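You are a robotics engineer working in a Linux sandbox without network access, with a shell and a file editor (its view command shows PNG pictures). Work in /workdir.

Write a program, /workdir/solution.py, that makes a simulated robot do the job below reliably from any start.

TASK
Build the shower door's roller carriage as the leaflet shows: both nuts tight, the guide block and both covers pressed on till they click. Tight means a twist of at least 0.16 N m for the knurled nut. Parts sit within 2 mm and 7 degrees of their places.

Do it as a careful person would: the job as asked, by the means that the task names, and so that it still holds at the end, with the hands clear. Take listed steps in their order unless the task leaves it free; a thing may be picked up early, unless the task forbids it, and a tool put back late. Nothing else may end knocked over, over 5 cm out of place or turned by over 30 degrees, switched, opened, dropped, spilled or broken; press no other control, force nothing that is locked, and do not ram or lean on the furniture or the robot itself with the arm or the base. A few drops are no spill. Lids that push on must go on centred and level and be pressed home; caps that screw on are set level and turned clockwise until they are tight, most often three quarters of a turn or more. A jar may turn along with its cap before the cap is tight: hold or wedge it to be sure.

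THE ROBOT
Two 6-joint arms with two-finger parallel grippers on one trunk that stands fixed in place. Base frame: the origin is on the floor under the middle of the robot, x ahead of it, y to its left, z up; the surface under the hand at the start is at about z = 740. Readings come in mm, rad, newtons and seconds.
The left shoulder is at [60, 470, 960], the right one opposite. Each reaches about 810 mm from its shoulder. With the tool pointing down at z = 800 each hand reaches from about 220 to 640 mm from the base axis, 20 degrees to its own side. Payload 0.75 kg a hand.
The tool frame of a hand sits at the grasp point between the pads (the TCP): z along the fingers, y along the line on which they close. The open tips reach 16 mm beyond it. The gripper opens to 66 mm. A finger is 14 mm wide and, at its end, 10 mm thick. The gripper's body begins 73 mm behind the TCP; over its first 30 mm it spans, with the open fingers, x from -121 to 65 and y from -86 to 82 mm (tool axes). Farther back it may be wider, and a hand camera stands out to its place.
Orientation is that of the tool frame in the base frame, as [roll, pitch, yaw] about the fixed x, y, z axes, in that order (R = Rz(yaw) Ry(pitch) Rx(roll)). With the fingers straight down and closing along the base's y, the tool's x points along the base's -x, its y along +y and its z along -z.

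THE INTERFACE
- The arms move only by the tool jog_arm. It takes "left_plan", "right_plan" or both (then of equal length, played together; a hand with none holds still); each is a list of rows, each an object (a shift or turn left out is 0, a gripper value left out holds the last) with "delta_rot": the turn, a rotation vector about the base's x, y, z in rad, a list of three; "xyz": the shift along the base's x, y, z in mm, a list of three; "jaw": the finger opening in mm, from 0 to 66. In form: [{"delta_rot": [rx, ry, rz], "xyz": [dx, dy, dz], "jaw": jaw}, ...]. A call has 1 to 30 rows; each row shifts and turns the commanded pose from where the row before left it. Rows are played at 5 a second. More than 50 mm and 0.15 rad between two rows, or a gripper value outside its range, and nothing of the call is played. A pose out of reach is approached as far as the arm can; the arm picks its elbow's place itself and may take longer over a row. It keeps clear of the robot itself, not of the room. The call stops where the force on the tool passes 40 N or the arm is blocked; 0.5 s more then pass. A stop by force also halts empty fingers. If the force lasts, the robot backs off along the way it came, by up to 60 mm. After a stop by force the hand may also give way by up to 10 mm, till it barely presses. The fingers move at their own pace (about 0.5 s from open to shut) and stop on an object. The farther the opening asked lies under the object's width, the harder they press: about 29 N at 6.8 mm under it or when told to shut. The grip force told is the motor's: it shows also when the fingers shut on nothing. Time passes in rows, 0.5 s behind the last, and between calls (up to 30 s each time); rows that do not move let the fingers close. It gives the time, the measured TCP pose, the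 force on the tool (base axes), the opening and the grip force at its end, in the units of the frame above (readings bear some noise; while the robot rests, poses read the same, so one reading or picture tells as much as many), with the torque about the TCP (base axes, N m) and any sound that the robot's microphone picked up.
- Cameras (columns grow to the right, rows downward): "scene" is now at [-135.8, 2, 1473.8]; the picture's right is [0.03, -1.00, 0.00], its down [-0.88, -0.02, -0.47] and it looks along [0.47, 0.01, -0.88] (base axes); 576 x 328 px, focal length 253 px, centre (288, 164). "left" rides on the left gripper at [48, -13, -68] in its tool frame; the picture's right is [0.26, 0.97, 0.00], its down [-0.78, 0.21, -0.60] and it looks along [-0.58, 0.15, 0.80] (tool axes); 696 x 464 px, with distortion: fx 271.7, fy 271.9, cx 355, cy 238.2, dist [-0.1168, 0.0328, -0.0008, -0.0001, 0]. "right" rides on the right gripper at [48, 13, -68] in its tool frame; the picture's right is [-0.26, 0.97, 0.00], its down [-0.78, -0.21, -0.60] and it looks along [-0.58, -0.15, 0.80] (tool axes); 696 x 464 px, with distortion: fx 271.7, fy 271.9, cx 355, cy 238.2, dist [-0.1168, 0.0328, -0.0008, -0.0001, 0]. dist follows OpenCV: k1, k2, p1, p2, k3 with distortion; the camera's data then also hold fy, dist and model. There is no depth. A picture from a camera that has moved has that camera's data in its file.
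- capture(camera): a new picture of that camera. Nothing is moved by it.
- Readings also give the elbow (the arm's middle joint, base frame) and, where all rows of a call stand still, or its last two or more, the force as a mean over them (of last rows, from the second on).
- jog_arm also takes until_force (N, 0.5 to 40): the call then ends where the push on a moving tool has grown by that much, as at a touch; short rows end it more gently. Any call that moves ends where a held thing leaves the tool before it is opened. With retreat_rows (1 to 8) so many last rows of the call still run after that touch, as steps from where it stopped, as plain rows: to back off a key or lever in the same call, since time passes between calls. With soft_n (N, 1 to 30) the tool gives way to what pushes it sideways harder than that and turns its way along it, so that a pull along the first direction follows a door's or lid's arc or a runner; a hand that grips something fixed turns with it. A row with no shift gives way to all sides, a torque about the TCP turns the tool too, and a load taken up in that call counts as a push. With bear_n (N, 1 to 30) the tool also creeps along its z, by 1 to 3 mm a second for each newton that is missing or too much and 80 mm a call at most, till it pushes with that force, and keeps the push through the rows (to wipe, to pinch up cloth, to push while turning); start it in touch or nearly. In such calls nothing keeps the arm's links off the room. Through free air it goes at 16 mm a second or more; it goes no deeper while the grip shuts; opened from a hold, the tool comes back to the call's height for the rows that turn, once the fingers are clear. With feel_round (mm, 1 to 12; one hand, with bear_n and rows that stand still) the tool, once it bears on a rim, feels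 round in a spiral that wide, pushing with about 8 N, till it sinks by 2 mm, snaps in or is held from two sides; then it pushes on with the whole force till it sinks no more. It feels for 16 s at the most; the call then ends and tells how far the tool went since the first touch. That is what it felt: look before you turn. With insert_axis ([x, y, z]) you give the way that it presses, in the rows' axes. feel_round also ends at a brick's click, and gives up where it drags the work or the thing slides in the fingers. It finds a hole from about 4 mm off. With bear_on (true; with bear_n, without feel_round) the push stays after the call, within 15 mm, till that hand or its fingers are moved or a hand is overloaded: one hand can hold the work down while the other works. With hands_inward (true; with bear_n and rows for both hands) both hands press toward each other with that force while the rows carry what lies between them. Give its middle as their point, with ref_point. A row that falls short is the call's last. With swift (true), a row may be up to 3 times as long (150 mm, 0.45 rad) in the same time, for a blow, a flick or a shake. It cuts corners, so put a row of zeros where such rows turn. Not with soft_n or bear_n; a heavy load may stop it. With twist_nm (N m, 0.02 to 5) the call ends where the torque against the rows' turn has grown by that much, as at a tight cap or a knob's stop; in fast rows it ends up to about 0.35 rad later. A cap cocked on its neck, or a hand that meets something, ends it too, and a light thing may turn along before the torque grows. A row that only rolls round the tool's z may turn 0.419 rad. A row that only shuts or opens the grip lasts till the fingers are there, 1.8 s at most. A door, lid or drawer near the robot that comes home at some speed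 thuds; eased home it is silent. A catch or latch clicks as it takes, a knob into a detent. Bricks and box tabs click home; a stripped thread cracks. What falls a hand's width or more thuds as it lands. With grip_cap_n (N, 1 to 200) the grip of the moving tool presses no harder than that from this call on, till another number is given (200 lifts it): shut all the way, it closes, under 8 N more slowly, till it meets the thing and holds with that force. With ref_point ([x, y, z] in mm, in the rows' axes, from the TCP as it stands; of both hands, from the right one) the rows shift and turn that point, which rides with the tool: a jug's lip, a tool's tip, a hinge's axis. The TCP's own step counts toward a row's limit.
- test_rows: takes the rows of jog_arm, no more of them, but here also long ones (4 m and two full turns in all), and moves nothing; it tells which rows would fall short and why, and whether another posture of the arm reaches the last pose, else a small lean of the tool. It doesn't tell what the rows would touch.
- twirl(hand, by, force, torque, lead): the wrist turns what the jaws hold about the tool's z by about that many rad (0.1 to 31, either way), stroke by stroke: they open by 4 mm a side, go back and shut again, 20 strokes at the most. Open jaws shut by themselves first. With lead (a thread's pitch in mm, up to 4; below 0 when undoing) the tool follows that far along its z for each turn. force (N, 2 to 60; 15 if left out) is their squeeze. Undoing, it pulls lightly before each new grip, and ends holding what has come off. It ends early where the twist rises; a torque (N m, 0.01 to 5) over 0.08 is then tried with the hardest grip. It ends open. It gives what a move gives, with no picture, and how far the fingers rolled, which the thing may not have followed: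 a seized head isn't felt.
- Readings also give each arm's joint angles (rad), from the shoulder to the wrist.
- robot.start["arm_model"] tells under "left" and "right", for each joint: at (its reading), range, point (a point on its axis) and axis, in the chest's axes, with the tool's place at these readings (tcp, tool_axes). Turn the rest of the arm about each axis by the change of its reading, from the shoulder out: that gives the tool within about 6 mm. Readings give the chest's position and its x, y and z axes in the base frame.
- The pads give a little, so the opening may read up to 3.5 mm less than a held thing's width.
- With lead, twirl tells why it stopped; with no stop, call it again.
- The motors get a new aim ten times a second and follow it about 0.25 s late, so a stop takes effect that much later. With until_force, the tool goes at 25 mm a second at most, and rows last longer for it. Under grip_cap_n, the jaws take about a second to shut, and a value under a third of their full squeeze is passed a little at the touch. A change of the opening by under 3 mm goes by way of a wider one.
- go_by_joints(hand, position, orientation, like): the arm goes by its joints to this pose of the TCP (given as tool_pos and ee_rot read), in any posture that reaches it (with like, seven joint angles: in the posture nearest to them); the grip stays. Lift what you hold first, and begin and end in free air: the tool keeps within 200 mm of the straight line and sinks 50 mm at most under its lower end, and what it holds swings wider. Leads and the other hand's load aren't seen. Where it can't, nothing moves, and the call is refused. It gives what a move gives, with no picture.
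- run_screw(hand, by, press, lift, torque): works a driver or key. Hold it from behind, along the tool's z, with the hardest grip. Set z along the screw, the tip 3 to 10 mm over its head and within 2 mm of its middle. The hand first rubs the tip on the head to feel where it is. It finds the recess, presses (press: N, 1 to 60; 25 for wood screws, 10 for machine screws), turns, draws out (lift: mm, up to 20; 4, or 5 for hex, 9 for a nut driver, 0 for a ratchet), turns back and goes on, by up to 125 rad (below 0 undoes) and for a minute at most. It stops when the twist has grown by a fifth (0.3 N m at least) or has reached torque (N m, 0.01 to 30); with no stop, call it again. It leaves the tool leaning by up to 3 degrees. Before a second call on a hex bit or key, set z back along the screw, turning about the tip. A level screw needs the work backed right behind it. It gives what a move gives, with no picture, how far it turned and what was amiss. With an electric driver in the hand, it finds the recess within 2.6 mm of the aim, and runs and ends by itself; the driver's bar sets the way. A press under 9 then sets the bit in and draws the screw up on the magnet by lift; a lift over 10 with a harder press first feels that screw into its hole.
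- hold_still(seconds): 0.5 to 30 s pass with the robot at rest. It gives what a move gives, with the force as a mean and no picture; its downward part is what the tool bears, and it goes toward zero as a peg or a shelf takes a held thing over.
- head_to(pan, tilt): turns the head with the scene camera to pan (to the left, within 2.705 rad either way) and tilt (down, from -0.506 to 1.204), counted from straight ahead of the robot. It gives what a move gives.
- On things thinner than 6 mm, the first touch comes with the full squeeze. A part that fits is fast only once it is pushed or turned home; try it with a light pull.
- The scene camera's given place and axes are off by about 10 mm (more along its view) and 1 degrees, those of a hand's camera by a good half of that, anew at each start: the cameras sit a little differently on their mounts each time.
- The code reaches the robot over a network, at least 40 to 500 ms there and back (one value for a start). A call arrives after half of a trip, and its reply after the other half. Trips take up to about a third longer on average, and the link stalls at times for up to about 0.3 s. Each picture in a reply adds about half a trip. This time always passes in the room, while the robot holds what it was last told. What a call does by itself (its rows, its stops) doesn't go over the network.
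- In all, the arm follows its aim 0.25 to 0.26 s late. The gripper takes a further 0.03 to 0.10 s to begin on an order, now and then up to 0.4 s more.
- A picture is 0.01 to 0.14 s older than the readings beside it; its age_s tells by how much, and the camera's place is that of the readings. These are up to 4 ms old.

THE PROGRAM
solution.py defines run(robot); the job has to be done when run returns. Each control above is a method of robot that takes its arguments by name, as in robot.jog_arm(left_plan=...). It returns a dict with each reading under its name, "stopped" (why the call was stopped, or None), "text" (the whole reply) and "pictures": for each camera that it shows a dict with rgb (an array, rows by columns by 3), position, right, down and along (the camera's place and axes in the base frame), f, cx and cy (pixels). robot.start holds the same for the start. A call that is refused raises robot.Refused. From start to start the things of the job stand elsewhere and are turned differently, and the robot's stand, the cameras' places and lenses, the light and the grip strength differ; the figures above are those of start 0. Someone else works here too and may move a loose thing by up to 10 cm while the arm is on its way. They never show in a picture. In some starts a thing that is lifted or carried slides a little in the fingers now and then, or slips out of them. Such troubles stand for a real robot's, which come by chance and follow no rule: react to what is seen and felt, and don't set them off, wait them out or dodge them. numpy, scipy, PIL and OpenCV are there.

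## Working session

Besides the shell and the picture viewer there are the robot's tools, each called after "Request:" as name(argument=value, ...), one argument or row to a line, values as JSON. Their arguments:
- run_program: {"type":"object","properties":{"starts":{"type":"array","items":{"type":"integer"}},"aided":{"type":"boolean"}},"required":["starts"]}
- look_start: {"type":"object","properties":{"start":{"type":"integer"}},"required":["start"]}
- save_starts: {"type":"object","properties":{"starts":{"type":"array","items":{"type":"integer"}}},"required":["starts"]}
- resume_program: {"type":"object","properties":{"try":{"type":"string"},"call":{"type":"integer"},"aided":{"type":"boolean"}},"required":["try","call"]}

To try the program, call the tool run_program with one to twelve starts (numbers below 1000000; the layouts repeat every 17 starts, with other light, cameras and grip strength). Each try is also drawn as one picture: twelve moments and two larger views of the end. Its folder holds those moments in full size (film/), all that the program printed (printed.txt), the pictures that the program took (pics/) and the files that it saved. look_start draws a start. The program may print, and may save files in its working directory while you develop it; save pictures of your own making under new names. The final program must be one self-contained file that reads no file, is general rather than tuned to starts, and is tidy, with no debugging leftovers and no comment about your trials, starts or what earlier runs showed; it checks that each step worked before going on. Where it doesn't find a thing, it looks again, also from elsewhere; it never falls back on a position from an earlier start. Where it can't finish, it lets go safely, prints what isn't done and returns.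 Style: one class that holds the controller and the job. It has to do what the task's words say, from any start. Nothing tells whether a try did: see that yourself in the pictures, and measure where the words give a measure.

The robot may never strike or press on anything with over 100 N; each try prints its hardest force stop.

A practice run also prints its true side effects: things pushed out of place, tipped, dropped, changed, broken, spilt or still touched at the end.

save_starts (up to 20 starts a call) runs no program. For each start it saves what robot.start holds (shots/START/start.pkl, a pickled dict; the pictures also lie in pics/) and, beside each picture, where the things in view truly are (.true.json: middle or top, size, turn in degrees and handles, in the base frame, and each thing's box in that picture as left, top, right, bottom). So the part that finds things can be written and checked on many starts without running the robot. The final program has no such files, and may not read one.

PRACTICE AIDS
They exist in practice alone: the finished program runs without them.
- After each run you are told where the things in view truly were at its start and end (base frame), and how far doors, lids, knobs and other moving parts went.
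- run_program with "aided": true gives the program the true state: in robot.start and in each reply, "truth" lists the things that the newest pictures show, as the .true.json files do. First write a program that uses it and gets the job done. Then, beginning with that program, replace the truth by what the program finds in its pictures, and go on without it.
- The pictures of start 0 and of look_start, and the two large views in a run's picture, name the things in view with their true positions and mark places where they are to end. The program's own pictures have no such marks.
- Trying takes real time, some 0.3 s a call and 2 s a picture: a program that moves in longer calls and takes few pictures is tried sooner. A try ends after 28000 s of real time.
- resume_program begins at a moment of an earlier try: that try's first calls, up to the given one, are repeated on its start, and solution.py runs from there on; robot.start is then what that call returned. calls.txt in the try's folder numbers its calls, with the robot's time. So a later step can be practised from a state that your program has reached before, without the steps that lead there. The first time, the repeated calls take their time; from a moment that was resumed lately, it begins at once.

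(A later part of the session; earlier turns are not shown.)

```bash
cd /workdir/dev; sed -n '481,$p' p3_job.py; cat mk.py full.py
```

```text
            raise Unfinished("the plate was not found")
        self.plate = SimpleNamespace(kind="plate", pose=level(fit.pose), votes=0.0)
        near_views = [view for arm in self.arms[::-1] for view in self.study_plate(arm)]
        if self.plate.votes < 0:
            self.plate.pose = self.plate.pose @ pose_of(rotation=rot_z(np.pi))
        self.map_parts(views, near_views)
        nearest = min(part.pose[0, 3] for part in self.loose + [self.plate]
                      if part is self.plate or part.evidence > 0.5)
        self.front = max(nearest + 10.0, SLAB_FRONT + 90.0)

    def map_parts(self, views, near_views):
        """Finds the parts in the views, and calibrates on them too."""
        for view in views:
            view.pose = self.camera(view.arm, view.q)
            for fit, part in self.note_parts(view):
                self.add_sighting(view, fit, part)
        self.calibrate()
        for reach in (8.0, 3.2):
            self.sightings = [seen for seen in self.sightings if seen.thing is self.plate]
            for view in views + near_views:
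                view.pose = self.camera(view.arm, view.q)
                for part in self.found():
                    if distance(part.pose, view.pose) < 260.0:
                        fit = fit_part(view, part.kind, part.pose, reach, sink=3.0)
                        if fit.seen > 0.7 and fit.match > 0.55 and looks_like(view, part.kind, fit.pose):
                            self.add_sighting(view, fit, part)
            self.calibrate()

    # ------------------------------------------------------------ planning

    def on_plate(self, place, height):
        return self.plate.pose @ pose_of((*place, height))

    def off_plate(self, points, plate=None):
        """How far these points lie outside the plate, seen from above."""
        local = apply(np.linalg.inv(self.plate.pose if plate is None else plate), points)
        return (np.abs(local[..., :2]) - PLATE_HALF).max(-1)

    def open_places(self, kind):
        done = [part.place for part in self.fitted if part.kind == kind and part.home]
        return [place for place in places_for(kind) if place not in done]

    def obstacles(self, ignore):
        """What stands on the table besides this part, as rows of x, y, radius and top height."""
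        posts = [(place, 5.0, AXLE_TOP) for place in AXLES] + [(PEG, 6.0, PEG_TOP)]
        posts += [(part.place, extent(part.kind), part.foot + PARTS[part.kind].height) for part in self.fitted]
        rows = [(*self.on_plate(place, 0.0)[:2, 3], radius, top) for place, radius, top in posts
                if place != ignore.place]
        rows += [(*part.pose[:2, 3], extent(part.kind), PARTS[part.kind].height)
                 for part in self.found() if part is not ignore]
        return np.array(rows)

    def clearance(self, points, obstacles):
        """The least gap between these points and the obstacles, the plate or the slab."""
        height = points[:, 2] - TABLE
        beside = np.linalg.norm(points[:, None, :2] - obstacles[:, :2], axis=-1) - obstacles[:, 2]
        return min(np.maximum(beside, height[:, None] - obstacles[:, 3]).min(), off_slab(points),
                   np.maximum(self.off_plate(points), height - PLATE_TOP + 6.0).min())

    def room(self, spots, part):
        """How much room is left around a part that is put at these spots."""
        obstacles = self.obstacles(part)
        beside = np.linalg.norm(spots[:, None, :2] - obstacles[:, :2], axis=-1) - obstacles[:, 2]
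        return np.minimum(beside.min(1), self.off_plate(spots)) - extent(part.kind)

    def rate_grasp(self, arm, part, yaw, lean, obstacles):
        """How well the hand gets at a part in this way; None if the arm does not reach."""
        tool = grasp_pose(part.kind, part.pose, yaw, lean)
        if not self.reaches(arm, tool):
            return None
        points = apply(tool, hand_points(gap_for(part.kind)))
        gap = min(self.clearance(points, obstacles), apply(tool, BODY)[:, 2].min() - TABLE - 5.0)
        score = -0.8 * abs(wrap(yaw - self.outward(arm, part.pose)))
        if part.place and part.kind != "plate":
            if not self.reaches(arm, grasp_pose(part.kind, self.lookout(part.kind, part.place, yaw), yaw, lean)):
                return None
            score += 2.0 * abs(np.sin(yaw - heading(self.plate.pose[:, 0])))
            score += 0.3 * min(0.0, off_slab(points - 25.0 * UP) - 5.0)
        else:
            gap = min(gap, self.clearance(apply(drawn_back(tool, 30.0), hand_points(OPEN)), obstacles))
        score += min(gap, 5.0) + 0.3 * min(gap, 14.0)
        return SimpleNamespace(arm=arm, part=part, yaw=yaw, lean=lean, gap=gap, score=score)

    def best_grasp(self, arm, part, lean=0.0):
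        """The best way in which this hand gets at a part, or None."""
        sides = PARTS[part.kind].sides
        yaws = (heading(part.pose[:, 0]) + np.arange(sides) * 2 * np.pi / sides if sides
                else self.outward(arm, part.pose) + np.arange(-10, 11) * np.pi / 12)
        obstacles = self.obstacles(part)
        grasps = (self.rate_grasp(arm, part, yaw, lean, obstacles) for yaw in yaws)
        return best(grasp for grasp in grasps if grasp and grasp.gap > 0.5)

    def plan_put_down(self, arm, part, lean, takers):
        """How this hand sets a part down at a free spot that one of the takers reaches upright."""
        spots = grid(np.arange(self.front, 530.0, 12.0), np.arange(-300.0, 301.0, 12.0), [TABLE]).reshape(-1, 3)
        out = {each.hand: np.linalg.norm(spots[:, :2] - SHOULDER[each.hand][:2], axis=1) for each in self.arms}
        room, spare = self.room(spots, part), REACH - 15.0 - np.min([out[each.hand] for each in takers], axis=0)
        usable = (room > 15.0) & (spare > 0.0) & (out[arm.hand] < REACH - 12.0 + 185.0 * abs(np.sin(lean)))
        merit = (0.2 * np.minimum(room, 45.0) + 0.05 * np.minimum(spare, 30.0)
                 - 0.008 * np.linalg.norm(spots - part.pose[:3, 3], axis=1))
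        puts = []
        for index in sorted(np.flatnonzero(usable), key=lambda i: -merit[i])[:3]:
            yaw = self.outward(arm, pose_of(spots[index])) + (2.5 if lean < 0 else 0.0)
            there = SimpleNamespace(kind=part.kind, place=None, pose=pose_of(spots[index], rot_z(yaw)))
            puts.append(self.best_grasp(arm, there, lean))
            if puts[-1]:
                puts[-1].score += merit[index]
        return best(puts)

    def plan_relay(self, part, takers):
        """How to bring a part within the upright reach of one of the takers, or None."""
        plans = []
        for arm in self.arms:
            for lean in LEANS:
                grasp = self.best_grasp(arm, part, lean)
                put = grasp and self.plan_put_down(arm, part, lean, takers)
                if put:
                    plans.append(SimpleNamespace(grasp=grasp, put=put, score=grasp.score + put.score - 12.0 * abs(lean)))
        return best(plans)

    def plan_step(self, kind):
        """Which part of a kind to take next and where to put it: on the plate, or else nearer to it."""
        places = self.open_places(kind)
        parts = self.found([kind])[:len(places)]
        plans, takers = [], []
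        for place in places:
            there = SimpleNamespace(kind=kind, place=place, pose=self.on_plate(place, PARTS[kind].seat))
            puts = [put for put in (self.best_grasp(arm, there) for arm in self.arms) if put]
            takers += [put.arm for put in puts]
            for put in puts:
                plans += [SimpleNamespace(grasp=grasp, put=put, score=grasp.score + put.score - 8.0 * len(puts))
                          for grasp in (self.best_grasp(put.arm, part) for part in parts) if grasp]
        if takers and not plans:
            plans = [self.plan_relay(part, takers) for part in parts]
        if best(plans) is None:
            raise Unfinished(f"no hand can bring a {kind} to its place")
        return best(plans)

    # ------------------------------------------------------------ picking up and putting down

    def holds(self, arm):
        return arm.held is not None and -5.0 < arm.opening - 2 * PARTS[arm.held.kind].radius < 2.5

    def shut_on(self, arm, part, tool):
        """Brings the open fingers to this pose around a part and shuts them; tells whether they hold it."""
        self.settle(arm, tool[:3, 3], 1.5, min(PARTS[part.kind].tips, 2.2))
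        self.set_jaw(arm, 2 * PARTS[part.kind].radius - 10.0)
        arm.held = SimpleNamespace(kind=part.kind, pose=between_pads(np.linalg.inv(self.tool(arm)) @ part.pose))
        return self.holds(arm)

    def take(self, grasp):
        """Goes to a part, measures it from close by and grips it; tells whether the hand holds it."""
        arm, part, shape = grasp.arm, grasp.part, PARTS[grasp.part.kind]

        def tool_at(height):
            if shape.sides:
                grasp.yaw += wrap(heading(part.pose[:, 0]) - grasp.yaw, 2 * np.pi / shape.sides)
            return drawn_back(grasp_pose(part.kind, part.pose, grasp.yaw, grasp.lean), height)

        above = shape.height - shape.tips
        clear = AXLE_TOP + TABLE - part.pose[2, 3] + 12.0 if part.place else above + 24.0
        self.travel(arm, tool_at(clear), CRUISE, OPEN)
        view = self.look(arm)
        if not self.spot_part(view, part, 8.8):
            part.evidence, self.last_seen = 0.0, part.pose
            return False
        self.note_parts(view)
        checked = self.rate_grasp(arm, part, grasp.yaw, grasp.lean, self.obstacles(part))
        if checked and checked.gap < -1.0:
            return False
        self.follow(arm, [tool_at(above + 6.0)], gap_for(part.kind), pace=12.0)
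        self.settle(arm, tool_at(above + 6.0)[:3, 3], 2.5, 5.0)
        self.follow(arm, [tool_at(0.5)], pace=6.0)
        if self.spot_part(self.look(arm), part, 3.2) and self.shut_on(arm, part, tool_at(0.0)):
            return True
        self.let_go(arm, part.kind)
        return False

    def let_go(self, arm, kind, rise=40.0):
        """Stops pushing, opens the fingers and lifts them clear."""
        arm.held = None
        self.play(arm, [arm.q + arm.sag], rest=1)
        self.set_jaw(arm, gap_for(kind))
        if rise:
            self.follow(arm, [self.within_reach(arm, drawn_back(self.tool(arm), rise))], pace=12.0)

    def carrying(self, arm, pose, yaw):
        """The tool's pose, turned to about this yaw, that puts the held part at this pose."""
        grip, sides = np.linalg.inv(arm.held.pose), PARTS[arm.held.kind].sides
        spin = yaw + np.pi / 2 - heading((pose @ grip)[:, 1])
        if sides:
            spin -= wrap(spin, 2 * np.pi / sides)
        return pose @ pose_of(rotation=rot_z(spin)) @ grip

    def carry(self, arm, pose, yaw):
        """Carries the held part to this pose, just high enough to clear what lies between.

        Tells whether the hand still holds it.
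        """
        way = np.linspace(self.tip(arm), pose[:3, 3], 40)
        height = AXLE_TOP + 4.0 if self.off_plate(way).min() < 50.0 else PARTS["block"].height
        hang = self.tool(arm)[2, 3] - way[0, 2]
        self.travel(arm, self.carrying(arm, pose, yaw), TABLE + height + 12.0 + hang)
        return self.holds(arm)

    def pick(self, grasp):
        """Takes a loose part and lifts it; tells whether the hand holds it."""
        if not self.take(grasp):
            return False
        arm = grasp.arm
        self.loose = [part for part in self.loose if part is not grasp.part]
        self.follow(arm, [self.within_reach(arm, drawn_back(self.tool(arm), 30.0))], pace=12.0)
        return self.holds(arm)

    def put_down(self, put):
        """Sets the held part down on the table, unless the spot turns out to be taken."""
        arm, part = put.arm, put.part
        if not self.carry(arm, raised(part.pose, 40.0), put.yaw):
            return
        self.note_parts(self.look(arm))
        if self.room(part.pose[None, :3, 3], part)[0] < 8.0:
            return
        self.follow(arm, [self.carrying(arm, raised(part.pose, 6.0), put.yaw)], pace=12.0)
        self.follow(arm, [self.carrying(arm, raised(part.pose, -2.5), put.yaw)], pace=4.0, free=False)
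        if self.holds(arm):
            part.pose, part.evidence = level(self.tool(arm) @ arm.held.pose), 1.0
            self.loose.append(part)
            self.let_go(arm, part.kind)

    def empty_hand(self, arm, lean=0.0):
        """Sets down what the hand still holds, or notes where it lost it."""
        for _ in range(3):
            if self.holds(arm):
                part = SimpleNamespace(kind=arm.held.kind, place=None, pose=level(pose_of(self.tip(arm))))
                put = self.plan_put_down(arm, part, lean, self.arms)
                if put:
                    self.put_down(put)
        if arm.held:
            self.last_seen = level(pose_of(self.tip(arm)))
            self.let_go(arm, arm.held.kind)

    # ------------------------------------------------------------ moving the plate

    def overreach(self, plate):
        """By how much the farthest post on a plate at this pose is too far from the nearer arm."""
        posts = apply(plate, [(*place, 0.0) for place in AXLES + (PEG,)])[:, :2]
        out = [np.linalg.norm(posts - SHOULDER[hand][:2], axis=1) for hand in HANDS]
        return np.min(out, axis=0).max() - (REACH - 9.0)

    def plan_slide(self):
        """The least move of the plate over free table that brings it within reach, or None."""
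        parts = self.found()
        middles = np.array([part.pose[:3, 3] for part in parts]).reshape(-1, 3)
        radii = np.array([extent(part.kind) for part in parts])
        steps = np.arange(-100.0, 101.0, 5.0)
        moves = grid(steps, steps, [0.0], [0.0], [0.0], np.arange(-3, 4) * 0.08).reshape(-1, 6)
        for move in sorted(moves, key=lambda move: np.linalg.norm(move * (1, 1, 0, 0, 0, 120))):
            goal = nudged(self.plate.pose, move)
            if self.overreach(goal) < -12.0 and all(
                    np.all(self.off_plate(middles, nudged(self.plate.pose, share * move)) - radii > 18.0 * share)
                    for share in (1.0, 0.67, 0.33)):
                return goal
        return None

    def bring_plate_near(self):
        """Slides the plate a little if a post on it is beyond the reach of both arms."""
        for _ in range(3):
            if self.overreach(self.plate.pose) < 0.0:
                return
            goal, grasps = self.plan_slide(), []
            for place in ((x, 0.0) for x in (-72.0, -26.0, 0.0, 26.0, 72.0)):
                part = SimpleNamespace(kind="plate", place=place, pose=self.on_plate(place, 0.0))
                for arm, lean in product(self.arms, LEANS[:6]):
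                    grasps.append(self.best_grasp(arm, part, lean))
                    if grasps[-1]:
                        grasps[-1].score -= 8.0 * lean + 0.03 * abs(place[0])
            grasp = best(grasps)
            if goal is None or grasp is None:
                return
            if self.take(grasp):
                self.drag(grasp.arm, goal @ np.linalg.inv(self.plate.pose))
            if self.spot_plate(self.view_of(grasp.arm, self.plate.pose, 0.0, 0.0, 200.0)) is None:
                self.recover_plate(grasp.arm)

    def drag(self, arm, move):
        """Moves the gripped plate over the table by this much and lets it go."""
        start = self.tool(arm)
        step = difference(raised(move @ start, 1.0), start)
        count = int(np.linalg.norm(step[:3]) / 8.0) + 1
        for share in np.minimum(np.arange(1, count + 4) / count, 1.0):
            miss = self.joints(arm, nudged(start, share * step)) - arm.q
            command = self.commanded(arm)
            if self.play(arm, [command + miss * part for part in (0.33, 0.67, 1.0)], rest=2):
                break
        moved = self.tool(arm) @ np.linalg.inv(start)
        self.plate.pose = level(moved @ self.plate.pose)
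        self.let_go(arm, "plate", AXLE_TOP + 14.0)

    # ------------------------------------------------------------ fitting

    def lookout(self, kind, place, yaw):
        """Where a held part leaves its place on the plate in the camera's view."""
        ahead = rot_z(yaw)[:, 0] * (14.0 + 0.9 * PARTS[kind].radius)
        return nudged(self.on_plate(place, AXLE_TOP + 22.0), ahead)

    def find_place(self, arm, place, yaw):
        """Looks past the held part at the plate; gives the pose of the place under it, or None."""
        if not self.carry(arm, self.lookout(arm.held.kind, place, yaw), yaw):
            return None
        known = self.plate.pose
        seen = self.spot_plate(self.look(arm))
        if seen is None:
            self.recover_plate(arm)
            return None
        target = seen @ pose_of((*place, 0.0))
        return level(target, target[2, 3]) if distance(known, seen) < 15.0 else None

    def wiggle(self, arm):
        angle = PARTS[arm.held.kind].wiggle
        if angle:
            self.roll(arm, [angle, -angle, 0.0], 0.14)

    def enter(self, arm, mouth, pecks):
        """Pecks at the top of a post until the held part slips onto it; tells whether it did.

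        Each miss makes the spots around it less likely, and the next peck goes to the likeliest.
        """
        steps = np.arange(-5.0, 5.01, 0.25)
        spots = grid(steps, steps, [0.0])[:, :, 0]
        odds = (1 + ((spots @ self.tool(arm)[:3, :2] / (1.2, 0.9)) ** 2).sum(-1) / 4) ** -3.0
        for _ in range(pecks):
            aim = mouth + spots[np.unravel_index(cv2.GaussianBlur(odds, (0, 0), 3.0).argmax(), odds.shape)]
            for _ in range(3):
                off = self.tip(arm) - aim
                if off[2] > 2.0 and np.hypot(*off[:2]) < 0.9:
                    break
                self.ease(arm, [np.r_[self.tip(arm)[:2], aim[2] + 3.5], aim + 4.0 * UP])
            self.ease(arm, [aim + 3.0 * UP, aim + UP, aim - 0.5 * UP], force=4.0)
            off = self.tip(arm) - mouth
            if off[2] > -4.0 and self.holds(arm):
                self.wiggle(arm)
            if self.tip(arm)[2] < mouth[2] - 4.0 or self.clicked or not self.holds(arm):
                return self.holds(arm)
            away = np.linalg.norm(spots[..., :2] - off[:2], axis=-1)
            odds *= 1.0 - 0.85 / (1.0 + np.exp((away - 1.2) / 0.3))
        return False

    def lower(self, arm, target, yaw, foot):
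        """Slides the held part down its post to about this height; tells whether it got there."""
        stalls = 0
        while self.holds(arm) and stalls < 5:
            height = self.tip(arm)[2] - target[2, 3]
            if height < foot + 4.0:
                return True
            self.press(arm, self.carrying(arm, raised(target, max(height - 9.0, foot)), yaw), 2.0 + stalls)
            if self.tip(arm)[2] - target[2, 3] > height - 2.0 and self.holds(arm):
                stalls += 1
                self.wiggle(arm)
        return False

    def push_home(self, arm, target, yaw):
        """Pushes the held part onto its seat, harder and harder if it has to click."""
        kind = arm.held.kind
        seated = self.carrying(arm, raised(target, PARTS[kind].seat), yaw)
        for force in (4.0, 6.0, 8.0, 10.0, 13.0) if kind in SNAPPING else (2.0, 4.0):
            self.press(arm, seated, force)
            height = self.tip(arm)[2] - target[2, 3]
            if self.clicked if kind in SNAPPING else height < PARTS[kind].seat + 1.0:
                return True
            if not self.holds(arm):
                return False
            self.wiggle(arm)
        return self.clicked if kind in SNAPPING else height < PARTS[kind].seat + 3.0

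    def tighten(self, arm):
        """Turns the nut on in small steps; tells whether it resists as a tight one does."""
        twists = []
        for _ in range(6):
            self.roll(arm, [0.1], 0.05)
            twists.append(arm.twist)
            if len(twists) == 3 and np.mean(twists) < 0.7 * TWIST_HOME:
                break
        return np.mean(twists) > TWIST_HOME and max(twists) > TWIST_TIGHT

    def stroke(self, arm, nut):
        """Turns the held nut as far as the wrist goes while pressing the plate to the table.

        Tells whether it came tight. Near its seat the twist is read at short intervals.
        """
        self.press(arm, self.tool(arm), 1.5)
        while arm.q[5] < STROKE[1] - 0.1 and self.holds(arm):
            free_run = (nut.foot - PARTS["nut"].seat - 1.6) * 2 * np.pi / PITCH
            angle = min(STROKE[1] - arm.q[5], 2.6, max(free_run, 0.45))
            self.roll(arm, [angle], 0.3 if angle > 0.5 else 0.12)
            nut.foot = max(nut.foot - angle * PITCH / (2 * np.pi), PARTS["nut"].seat)
            if arm.twist > TWIST_HOME and self.tighten(arm):
                return True
        return False

    def screw(self, arm, nut):
        """Runs the held nut down its thread, stroke by stroke; tells whether it came tight."""
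        for _ in range(14):
            if self.stroke(arm, nut):
                nut.foot = PARTS["nut"].seat
                return True
            drift = self.tip(arm) - self.on_plate(nut.place, 0.0)[:3, 3]
            self.plate.pose = level(nudged(self.plate.pose, drift))
            self.let_go(arm, "nut", rise=0.0)
            self.roll(arm, np.linspace(0.0, STROKE[0] - self.commanded(arm)[5], 4)[1:], 0.4)
            self.spot_plate(self.look(arm))
            nut.pose = self.on_plate(nut.place, nut.foot)
            yaw = heading(self.tool(arm)[:, 1]) - np.pi / 2
            tool = grasp_pose("nut", self.on_plate(nut.place, STROKE_TIPS - PARTS["nut"].tips), yaw, 0.0)
            if not self.shut_on(arm, nut, tool):
                return False
        return False

    def finish(self, arm, part, target, yaw):
        """Brings a held part that is on its post home, lets it go and checks it."""
        kind, shape = part.kind, PARTS[part.kind]
        if kind == "nut":
            self.lower(arm, target, yaw, part.foot)
            home = self.holds(arm) and self.screw(arm, part)
        else:
            home = self.lower(arm, target, yaw, shape.seat + 2.0 * (kind in SNAPPING))
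            home = self.holds(arm) and self.push_home(arm, target, yaw)
        self.let_go(arm, kind, TABLE + AXLE_TOP + 50.0 - self.tool(arm)[2, 3])
        self.inspect(arm, part, home)

    def inspect(self, arm, part, home):
        """Looks whether a part is on its post and at which height."""
        view = self.look(arm)
        self.spot_plate(view)
        part.home = home

    def install(self, put):
        """Fits the held part at its place on the plate."""
        arm, kind, place = put.arm, put.part.kind, put.part.place
        for _ in range(3):
            target = self.find_place(arm, place, put.yaw)
            if target is None:
                return
            self.clicked = False
            heights = AXLE_TOP + 12.0, PARTS[kind].mouth + 6.0
            self.follow(arm, [self.carrying(arm, raised(target, height), put.yaw) for height in heights], pace=10.0)
            if not self.holds(arm):
                return
            self.look(arm)
            if self.enter(arm, target[:3, 3] + PARTS[kind].mouth * UP, 12):
                foot = THREAD_TOP if kind == "nut" else PARTS[kind].seat
                self.fitted.append(SimpleNamespace(kind=kind, place=place, foot=foot, home=False))
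                self.finish(arm, self.fitted[-1], target, put.yaw)
                return
            if not self.holds(arm):
                return

    # ------------------------------------------------------------ the job

    def advance(self, kind):
        """Makes one move towards having the parts of this kind fitted."""
        self.bring_plate_near()
        if any(not part.home for part in self.fitted):
            raise Unfinished(f"a {kind} did not go home")
        self.search_parts(kind, len(self.open_places(kind)))
        plan = self.plan_step(kind)
        if self.pick(plan.grasp):
            (self.install if plan.put.part.place else self.put_down)(plan.put)
        self.empty_hand(plan.grasp.arm, plan.grasp.lean)

    def build(self):
        self.survey()
        for kind in STEPS:
            for _ in range(14):
                if self.open_places(kind):
                    self.advance(kind)
            if self.open_places(kind):
                raise Unfinished(f"a {kind} could not be fitted")

    def run(self):
        try:
            self.build()
        except (Unfinished, self.robot.Refused) as trouble:
            left = [f"{len(self.open_places(kind))} x {kind}" for kind in STEPS if self.open_places(kind)]
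            print(f"Stopped: {trouble}. Not fitted: {', '.join(left)}.")
        else:
            print("The carriage is built.")
        for arm in self.arms:
            self.empty_hand(arm)
            self.park(arm)


def run(robot):
    CarriageBuilder(robot).run()
import sys,base64,re
src=''.join(open('/workdir/dev/'+f).read() for f in('p1_geom.py','p2_vision.py','p3_job.py'))
if len(sys.argv)>1:
    src+=open('/workdir/dev/dbg.py').read()
    st='None'
    if len(sys.argv)>2: st=repr((int(re.findall(r'state_(\d+)',sys.argv[2])[0]),base64.b64encode(open(sys.argv[2],'rb').read()).decode()))
    src+='\nSTATE='+st+'\n'+open('/workdir/dev/dbgc.py').read()+open('/workdir/dev/'+sys.argv[1]).read()
compile(src,'s','exec'); open('/workdir/solution.py','w').write(src); print(len(src.splitlines()),'lines')
def main(b):
    b.run()
```

```bash
cd /workdir/dev; cat dbg.py dbgc.py off.py
```

```text
# ================================================================ DEBUG WRAPPER
import pickle, time, base64, traceback, copy
np.set_printoptions(precision=2, suppress=True, linewidth=200)


class Spy:
    def __init__(s, robot):
        s.r = robot; s.start = robot.start; s.Refused = robot.Refused; s.log = []; s.n = 0; s.truth = robot.start.get('truth'); s.tag = ''
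    def __getattr__(s, name):
        def call(**k):
            o = getattr(s.r, name)(**k); s.n += 1
            if o.get('truth'): s.truth = o['truth']
            d = {a: b for a, b in o.items() if a != 'pictures'}; d.update(n=s.n, call=name, args=k, tag=s.tag); s.log.append(d)
            if o.get('stopped'): print(f'[{s.n}] STOPPED', o['stopped'])
            for l in o['text'].splitlines():
                if 'sound' in l.lower() or 'heard' in l.lower() or 'short' in l.lower(): print(f'[{s.n}]', l[:200])
            return o
        return call


def overlay(v, items, name, zoom=2):
    im = cv2.resize(np.clip(v.image[..., ::-1], 0, 255).astype(np.uint8), None, fx=zoom, fy=zoom, interpolation=cv2.INTER_CUBIC)
    for outline, pose, col in items:
        P = apply(pose, outline(apply(np.linalg.inv(pose), v.pose[:3, 3]))[:, :3])
        if len(P):
            for u in project(v, P)[shows(v, P)]: cv2.circle(im, tuple(np.round((u + .5) * zoom - .5).astype(int)), 1, col, -1)
    cv2.imwrite(name + '.jpg', im, [1, 88])


def checkpoint(b, label=''):
    d = {k: v for k, v in vars(b).items() if k != 'robot'}; d['reply'] = {k: v for k, v in b.reply.items() if k != 'pictures'}
    pickle.dump(d, open(f'state_{b.robot.n}.pkl', 'wb')); print(f'[{b.robot.n}] checkpoint {label}')


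def near_truth(b, kind, pose):
    T = [t for t in (b.robot.truth or []) if kind in t['name'].split()]
    return min(T, key=lambda t: np.linalg.norm(np.array(t['centre'][:2]) - pose[:2, 3])) if T else None


def run(robot):
    spy = Spy(robot)
    if STATE:
        b = Dbg.__new__(Dbg); vars(b).update(pickle.loads(base64.b64decode(STATE[1]))); spy.n = STATE[0]; b.robot = spy
    else: b = Dbg(spy)
    t = time.process_time()
    try:
        main(b)
    except Exception:
        traceback.print_exc(file=__import__('sys').stdout)
    print('calls', spy.n, 'cpu %.0f' % (time.process_time() - t))
    pickle.dump(spy.log, open('log.pkl', 'wb'))
class Dbg(CarriageBuilder):
    def say(s,*a): print(f'[{s.robot.n}]',*a)
    def survey(s):
        if s.plate is None: super().survey(); s.say('survey t',s.reply['clock'],'plate',s.plate.pose[:2,3],'%.1f'%np.degrees(heading(s.plate.pose[:,0])),'votes %.2f'%s.plate.votes,[(p.kind,*p.pose[:2,3].astype(int).tolist(),round(float(p.evidence),1)) for p in s.loose])
    def advance(s,kind):
        checkpoint(s,f'==== {kind} t={s.reply["clock"]}'); super().advance(kind)
    def plan_step(s,kind):
        p=super().plan_step(kind); g,u=p.grasp,p.put
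        s.say('plan',kind,g.arm.hand,g.part.pose[:2,3],'yaw %.2f lean %.2f gap %.1f'%(wrap(g.yaw-s.outward(g.arm,g.part.pose)),g.lean,g.gap),'->',u.part.place or u.part.pose[:2,3],'yaw %.2f gap %.1f'%(wrap(u.yaw-s.outward(u.arm,u.part.pose)),u.gap)); return p
    def spot_part(s,view,part,reach):
        old=part.pose; ok=super().spot_part(view,part,reach)
        if part.kind=='plate': return ok
        f=fit_part(view,part.kind,old,reach,.03)
        s.say('spot',part.kind,ok,'m%.2f s%.2f'%(f.match,f.seen),(f.pose-old)[:2,3],'in tool',(np.linalg.inv(s.tool(view.arm,view.q))@part.pose)[:3,3])
        overlay(view,[(part_outline(part.kind),f.pose,(0,0,255))],f'v{s.robot.n}_spot'); return ok
    def measure_held(s,view):
        free=view.free.copy(); old=view.arm.held.pose; f=super().measure_held(view); h=view.arm.held
        s.say('held',h.kind,'m%.2f'%f.match,h.pose[:3,3],difference(f.pose,old)*[1,1,1,57,57,57],'w',view.arm.opening)
        overlay(SimpleNamespace(**{**vars(view),'free':free}),[(part_outline(h.kind),s.tool(view.arm,view.q)@h.pose,(0,0,255))],f'v{s.robot.n}_held'); return f
    def fit_plate(s,view,guess,rough=False):
        f=super().fit_plate(view,guess,rough); s.fits=getattr(s,'fits',[])[-1:]+[None if f is None else 'm%.2f s%.2f'%(f.match,f.seen)]; return f
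    def spot_plate(s,view):
        old=s.plate.pose; p=super().spot_plate(view)
        s.say('plate',s.fits,None if p is None else difference(p,old)*[1,1,1,57,57,57])
        overlay(view,[(s.plate_outline(),old if p is None else p,(0,0,255))],f'v{s.robot.n}_plate'); return p
    def settle(s,arm,point,*a):
        n=s.robot.n; e0=s.tip(arm)-point; super().settle(arm,point,*a)
        if s.robot.n>n: s.say('settle',s.robot.n-n,e0,'->',s.tip(arm)-point)
    def shut_on(s,arm,part,tool):
        ok=super().shut_on(arm,part,tool); s.say('shut',ok,arm.held.pose[:3,3],'w',arm.opening,'g',s.reply[arm.hand+'_grip_force']); return ok
    def rel(s,kind,place):
        P=[t for t in s.robot.truth or [] if 'plate' in t['name']]; t=near_truth(s,kind,s.on_plate(place,0))
        if not P or not t: return ''
        T=pose_of((*P[0]['centre'][:2],740),rot_z(np.radians(P[0]['yaw'])))
        return 'true %s foot %.0f tilt %s plate %s %s'%(np.array(t['centre'][:2])-apply(T,(*place,0))[:2],t['foot_top_z'][0]-740,t['tilt'],P[0]['centre'][:2],P[0]['yaw'])
    def install(s,put): s.place=put.part.place; super().install(put)
    def ease(s,arm,points,force=0.):
        super().ease(arm,points,force)
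        if force: s.say('  peck off',s.tip(arm)-s.mouth,'Fz',s.reply[arm.hand+'_contact_force'][2],s.rel(arm.held.kind,s.place))
    def wiggle(s,arm):
        super().wiggle(arm); s.say('  wiggle off',s.tip(arm)-s.mouth)
    def enter(s,arm,mouth,*a):
        s.mouth=mouth; n=s.robot.n; ok=super().enter(arm,mouth,*a); s.say('enter',arm.held.kind,ok,s.robot.n-n); return ok
    def press(s,arm,tool,force):
        super().press(arm,tool,force); s.say('  press',force,'at',s.tip(arm)-s.mouth+PARTS[arm.held.kind].mouth*UP,'Fz',s.reply[arm.hand+'_contact_force'][2],'w',arm.opening,s.rel(arm.held.kind,s.place))
    def roll(s,arm,angles,pace):
        super().roll(arm,angles,pace); s.tw=getattr(s,'tw',[])+[arm.twist]*(len(angles)==1)
    def stroke(s,arm,nut):
        s.tw=[]; ok=super().stroke(arm,nut); s.say('stroke',ok,'foot %.1f'%nut.foot,s.tw,s.tip(arm)-s.mouth+56*UP,s.rel('nut',nut.place)); return ok
    def inspect(s,arm,part,home):
        super().inspect(arm,part,home); s.say('INSPECT',part.kind,home,'->',part.home,s.rel(part.kind,part.place))
    def drag(s,arm,move):
        a=s.plate.pose; super().drag(arm,move); s.say('drag want',difference(move@a,a),'got',difference(s.plate.pose,a))
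    def note_parts(s,view):
        n=len(s.loose); r=super().note_parts(view)
        if s.front is not None and len(s.loose)>n: s.say('new parts',[(p.kind,p.pose[:2,3],round(float(p.evidence),2)) for p in s.loose[n:]])
        return r
"""offline helpers"""
import sys; sys.path.insert(0,"/workdir/dev")
import pickle,glob,json,sys,time
exec(open('/workdir/dev/p1_geom.py').read()+open('/workdir/dev/p2_vision.py').read())
np.set_printoptions(precision=2,suppress=True,linewidth=220)
import kin, vis
FM=pickle.load(open('/workdir/dev/finger.pkl','rb'))[1]
def oldview(rgb,tool,mount,w):
    img=rgb.astype(np.float32); v=SimpleNamespace(image=img,pose=tool@mount,focal=vis.F,centre=vis.C0,dist=vis.DIST,free=np.pad(np.ones((458,690),np.float32),3))
    for hull in FINGER_HULLS:
        for sd in(-1,1): mask_out(v,apply(tool,finger_points(hull,w,sd)))
    v.wood=wood_colour(v); g=150/v.wood.mean(); v.image*=g; v.wood*=g
    return v
def omount(s,h):
    x=FM[f'{s}{h}']; t,R=vis.nominal(h); return pose_of(t+x[:3],turn(x[3:])@R)
def draw(v,items,zoom=1,tint=True):
    im=np.clip(v.image[...,::-1],0,255).copy()
    if tint: im[v.free<.5]=im[v.free<.5]*.8+[40,0,0]
    im=cv2.resize(im.astype(np.uint8),None,fx=zoom,fy=zoom,interpolation=cv2.INTER_CUBIC if zoom>1 else cv2.INTER_AREA)
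    for outline,pose,col in items:
        P=apply(pose,outline(apply(np.linalg.inv(pose),v.pose[:3,3]))[:,:3])
        for u in project(v,P)[shows(v,P)]: cv2.circle(im,tuple(np.round((u+.5)*zoom-.5).astype(int)),1 if zoom>1.5 else 0,col,-1)
    return im
def sheet(ims,n,f='/tmp/a.png'):
    ims=list(ims); ims+=[ims[0]*0]*(-len(ims)%n); cv2.imwrite(f,np.vstack([np.hstack(ims[i:i+n]) for i in range(0,len(ims),n)]))
exec(open('/workdir/dev/p3_job.py').read())
def rd(d,h): return pose_of(d[h+'_tool_pos'],kin.rpy(d[h+'_ee_rot']))
def gaps(run,s):
    log=pickle.load(open(f'/workdir/runs/{run}/log.pkl','rb')); st=pickle.load(open(f'/workdir/shots/{s}/start.pkl','rb'))
    cmd={h:rd(st,h) for h in HANDS}; out=[]
    for d in log:
        if d['call']!='jog_arm': continue
        for h in HANDS:
            if h+'_plan' in d['args']:
                U=[inverse(h,cmd[h])]
                for r in d['args'][h+'_plan']: cmd[h]=nudged(cmd[h],np.r_[r.get('xyz',[0,0,0]),r.get('delta_rot',[0,0,0])]); U.append(inverse(h,cmd[h]))
                out.append(SimpleNamespace(h=h,n=d['n'],U=np.array(U),q=inverse(h,rd(d,h)),d=d))
    return out
def loadb(run,n=None):
    f=sorted(glob.glob(f'/workdir/runs/{run}/state_*.pkl'),key=lambda f:int(f.split('_')[-1][:-4]))[0] if n is None else f'/workdir/runs/{run}/state_{n}.pkl'
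    b=CarriageBuilder.__new__(CarriageBuilder); vars(b).update(pickle.load(open(f,'rb'))); return b
def caps(run):
    log=pickle.load(open(f'/workdir/runs/{run}/log.pkl','rb')); fs=[f for f in sorted(glob.glob(f'/workdir/runs/{run}/pics/*.png'),key=lambda f:int(f.split('/')[-1].split('_')[0])) if not f.split('/')[-1].startswith('000')]
    out={}; last=None; C=[d for d in log if d['call']=='capture']; fs=fs[len(fs)-len(C):]
    for d in log:
        if d['call']=='capture': out[d['n']]=SimpleNamespace(file=fs[len(out)],hand=d['args']['camera'],read=last,tag=d['tag'],truth=d.get('truth'))
        elif 'left_width' in d: last=d
    return out
def loadview(b,c):
    j=json.load(open(c.file[:-4]+'.json')); j['rgb']=cv2.imread(c.file)[...,::-1]; j['dist']=np.array(j['dist'])
    b.robot=SimpleNamespace(capture=lambda camera:{'pictures':{camera:j}}); arm=b.arms[HANDS.index(c.hand)]
    arm.opening=c.read[c.hand+'_width']; v=b.look(arm); arm.q=v.q; return v
def crop(v,items,centre,half,size=330):
    u=project(v,centre); s=half*272/np.linalg.norm(v.pose[:3,3]-centre); z=size/(2*s)
    M=np.array([[z,0,size/2-z*u[0]],[0,z,size/2-z*u[1]]]); im=cv2.warpAffine(np.clip(v.image[...,::-1],0,255).astype(np.uint8),M,(size,size),flags=cv2.INTER_CUBIC)
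    for outline,pose,col in items:
        P=apply(pose,outline(apply(np.linalg.inv(pose),v.pose[:3,3]))[:,:3])
        for p in project(v,P)[shows(v,P)]: cv2.circle(im,tuple(np.round(M@np.r_[p,1]).astype(int)),1,col,-1)
    return im
```

```bash
cd /workdir/dev; export OMP_NUM_THREADS=1; python3 mk.py full.py
```

```text
1712 lines
```

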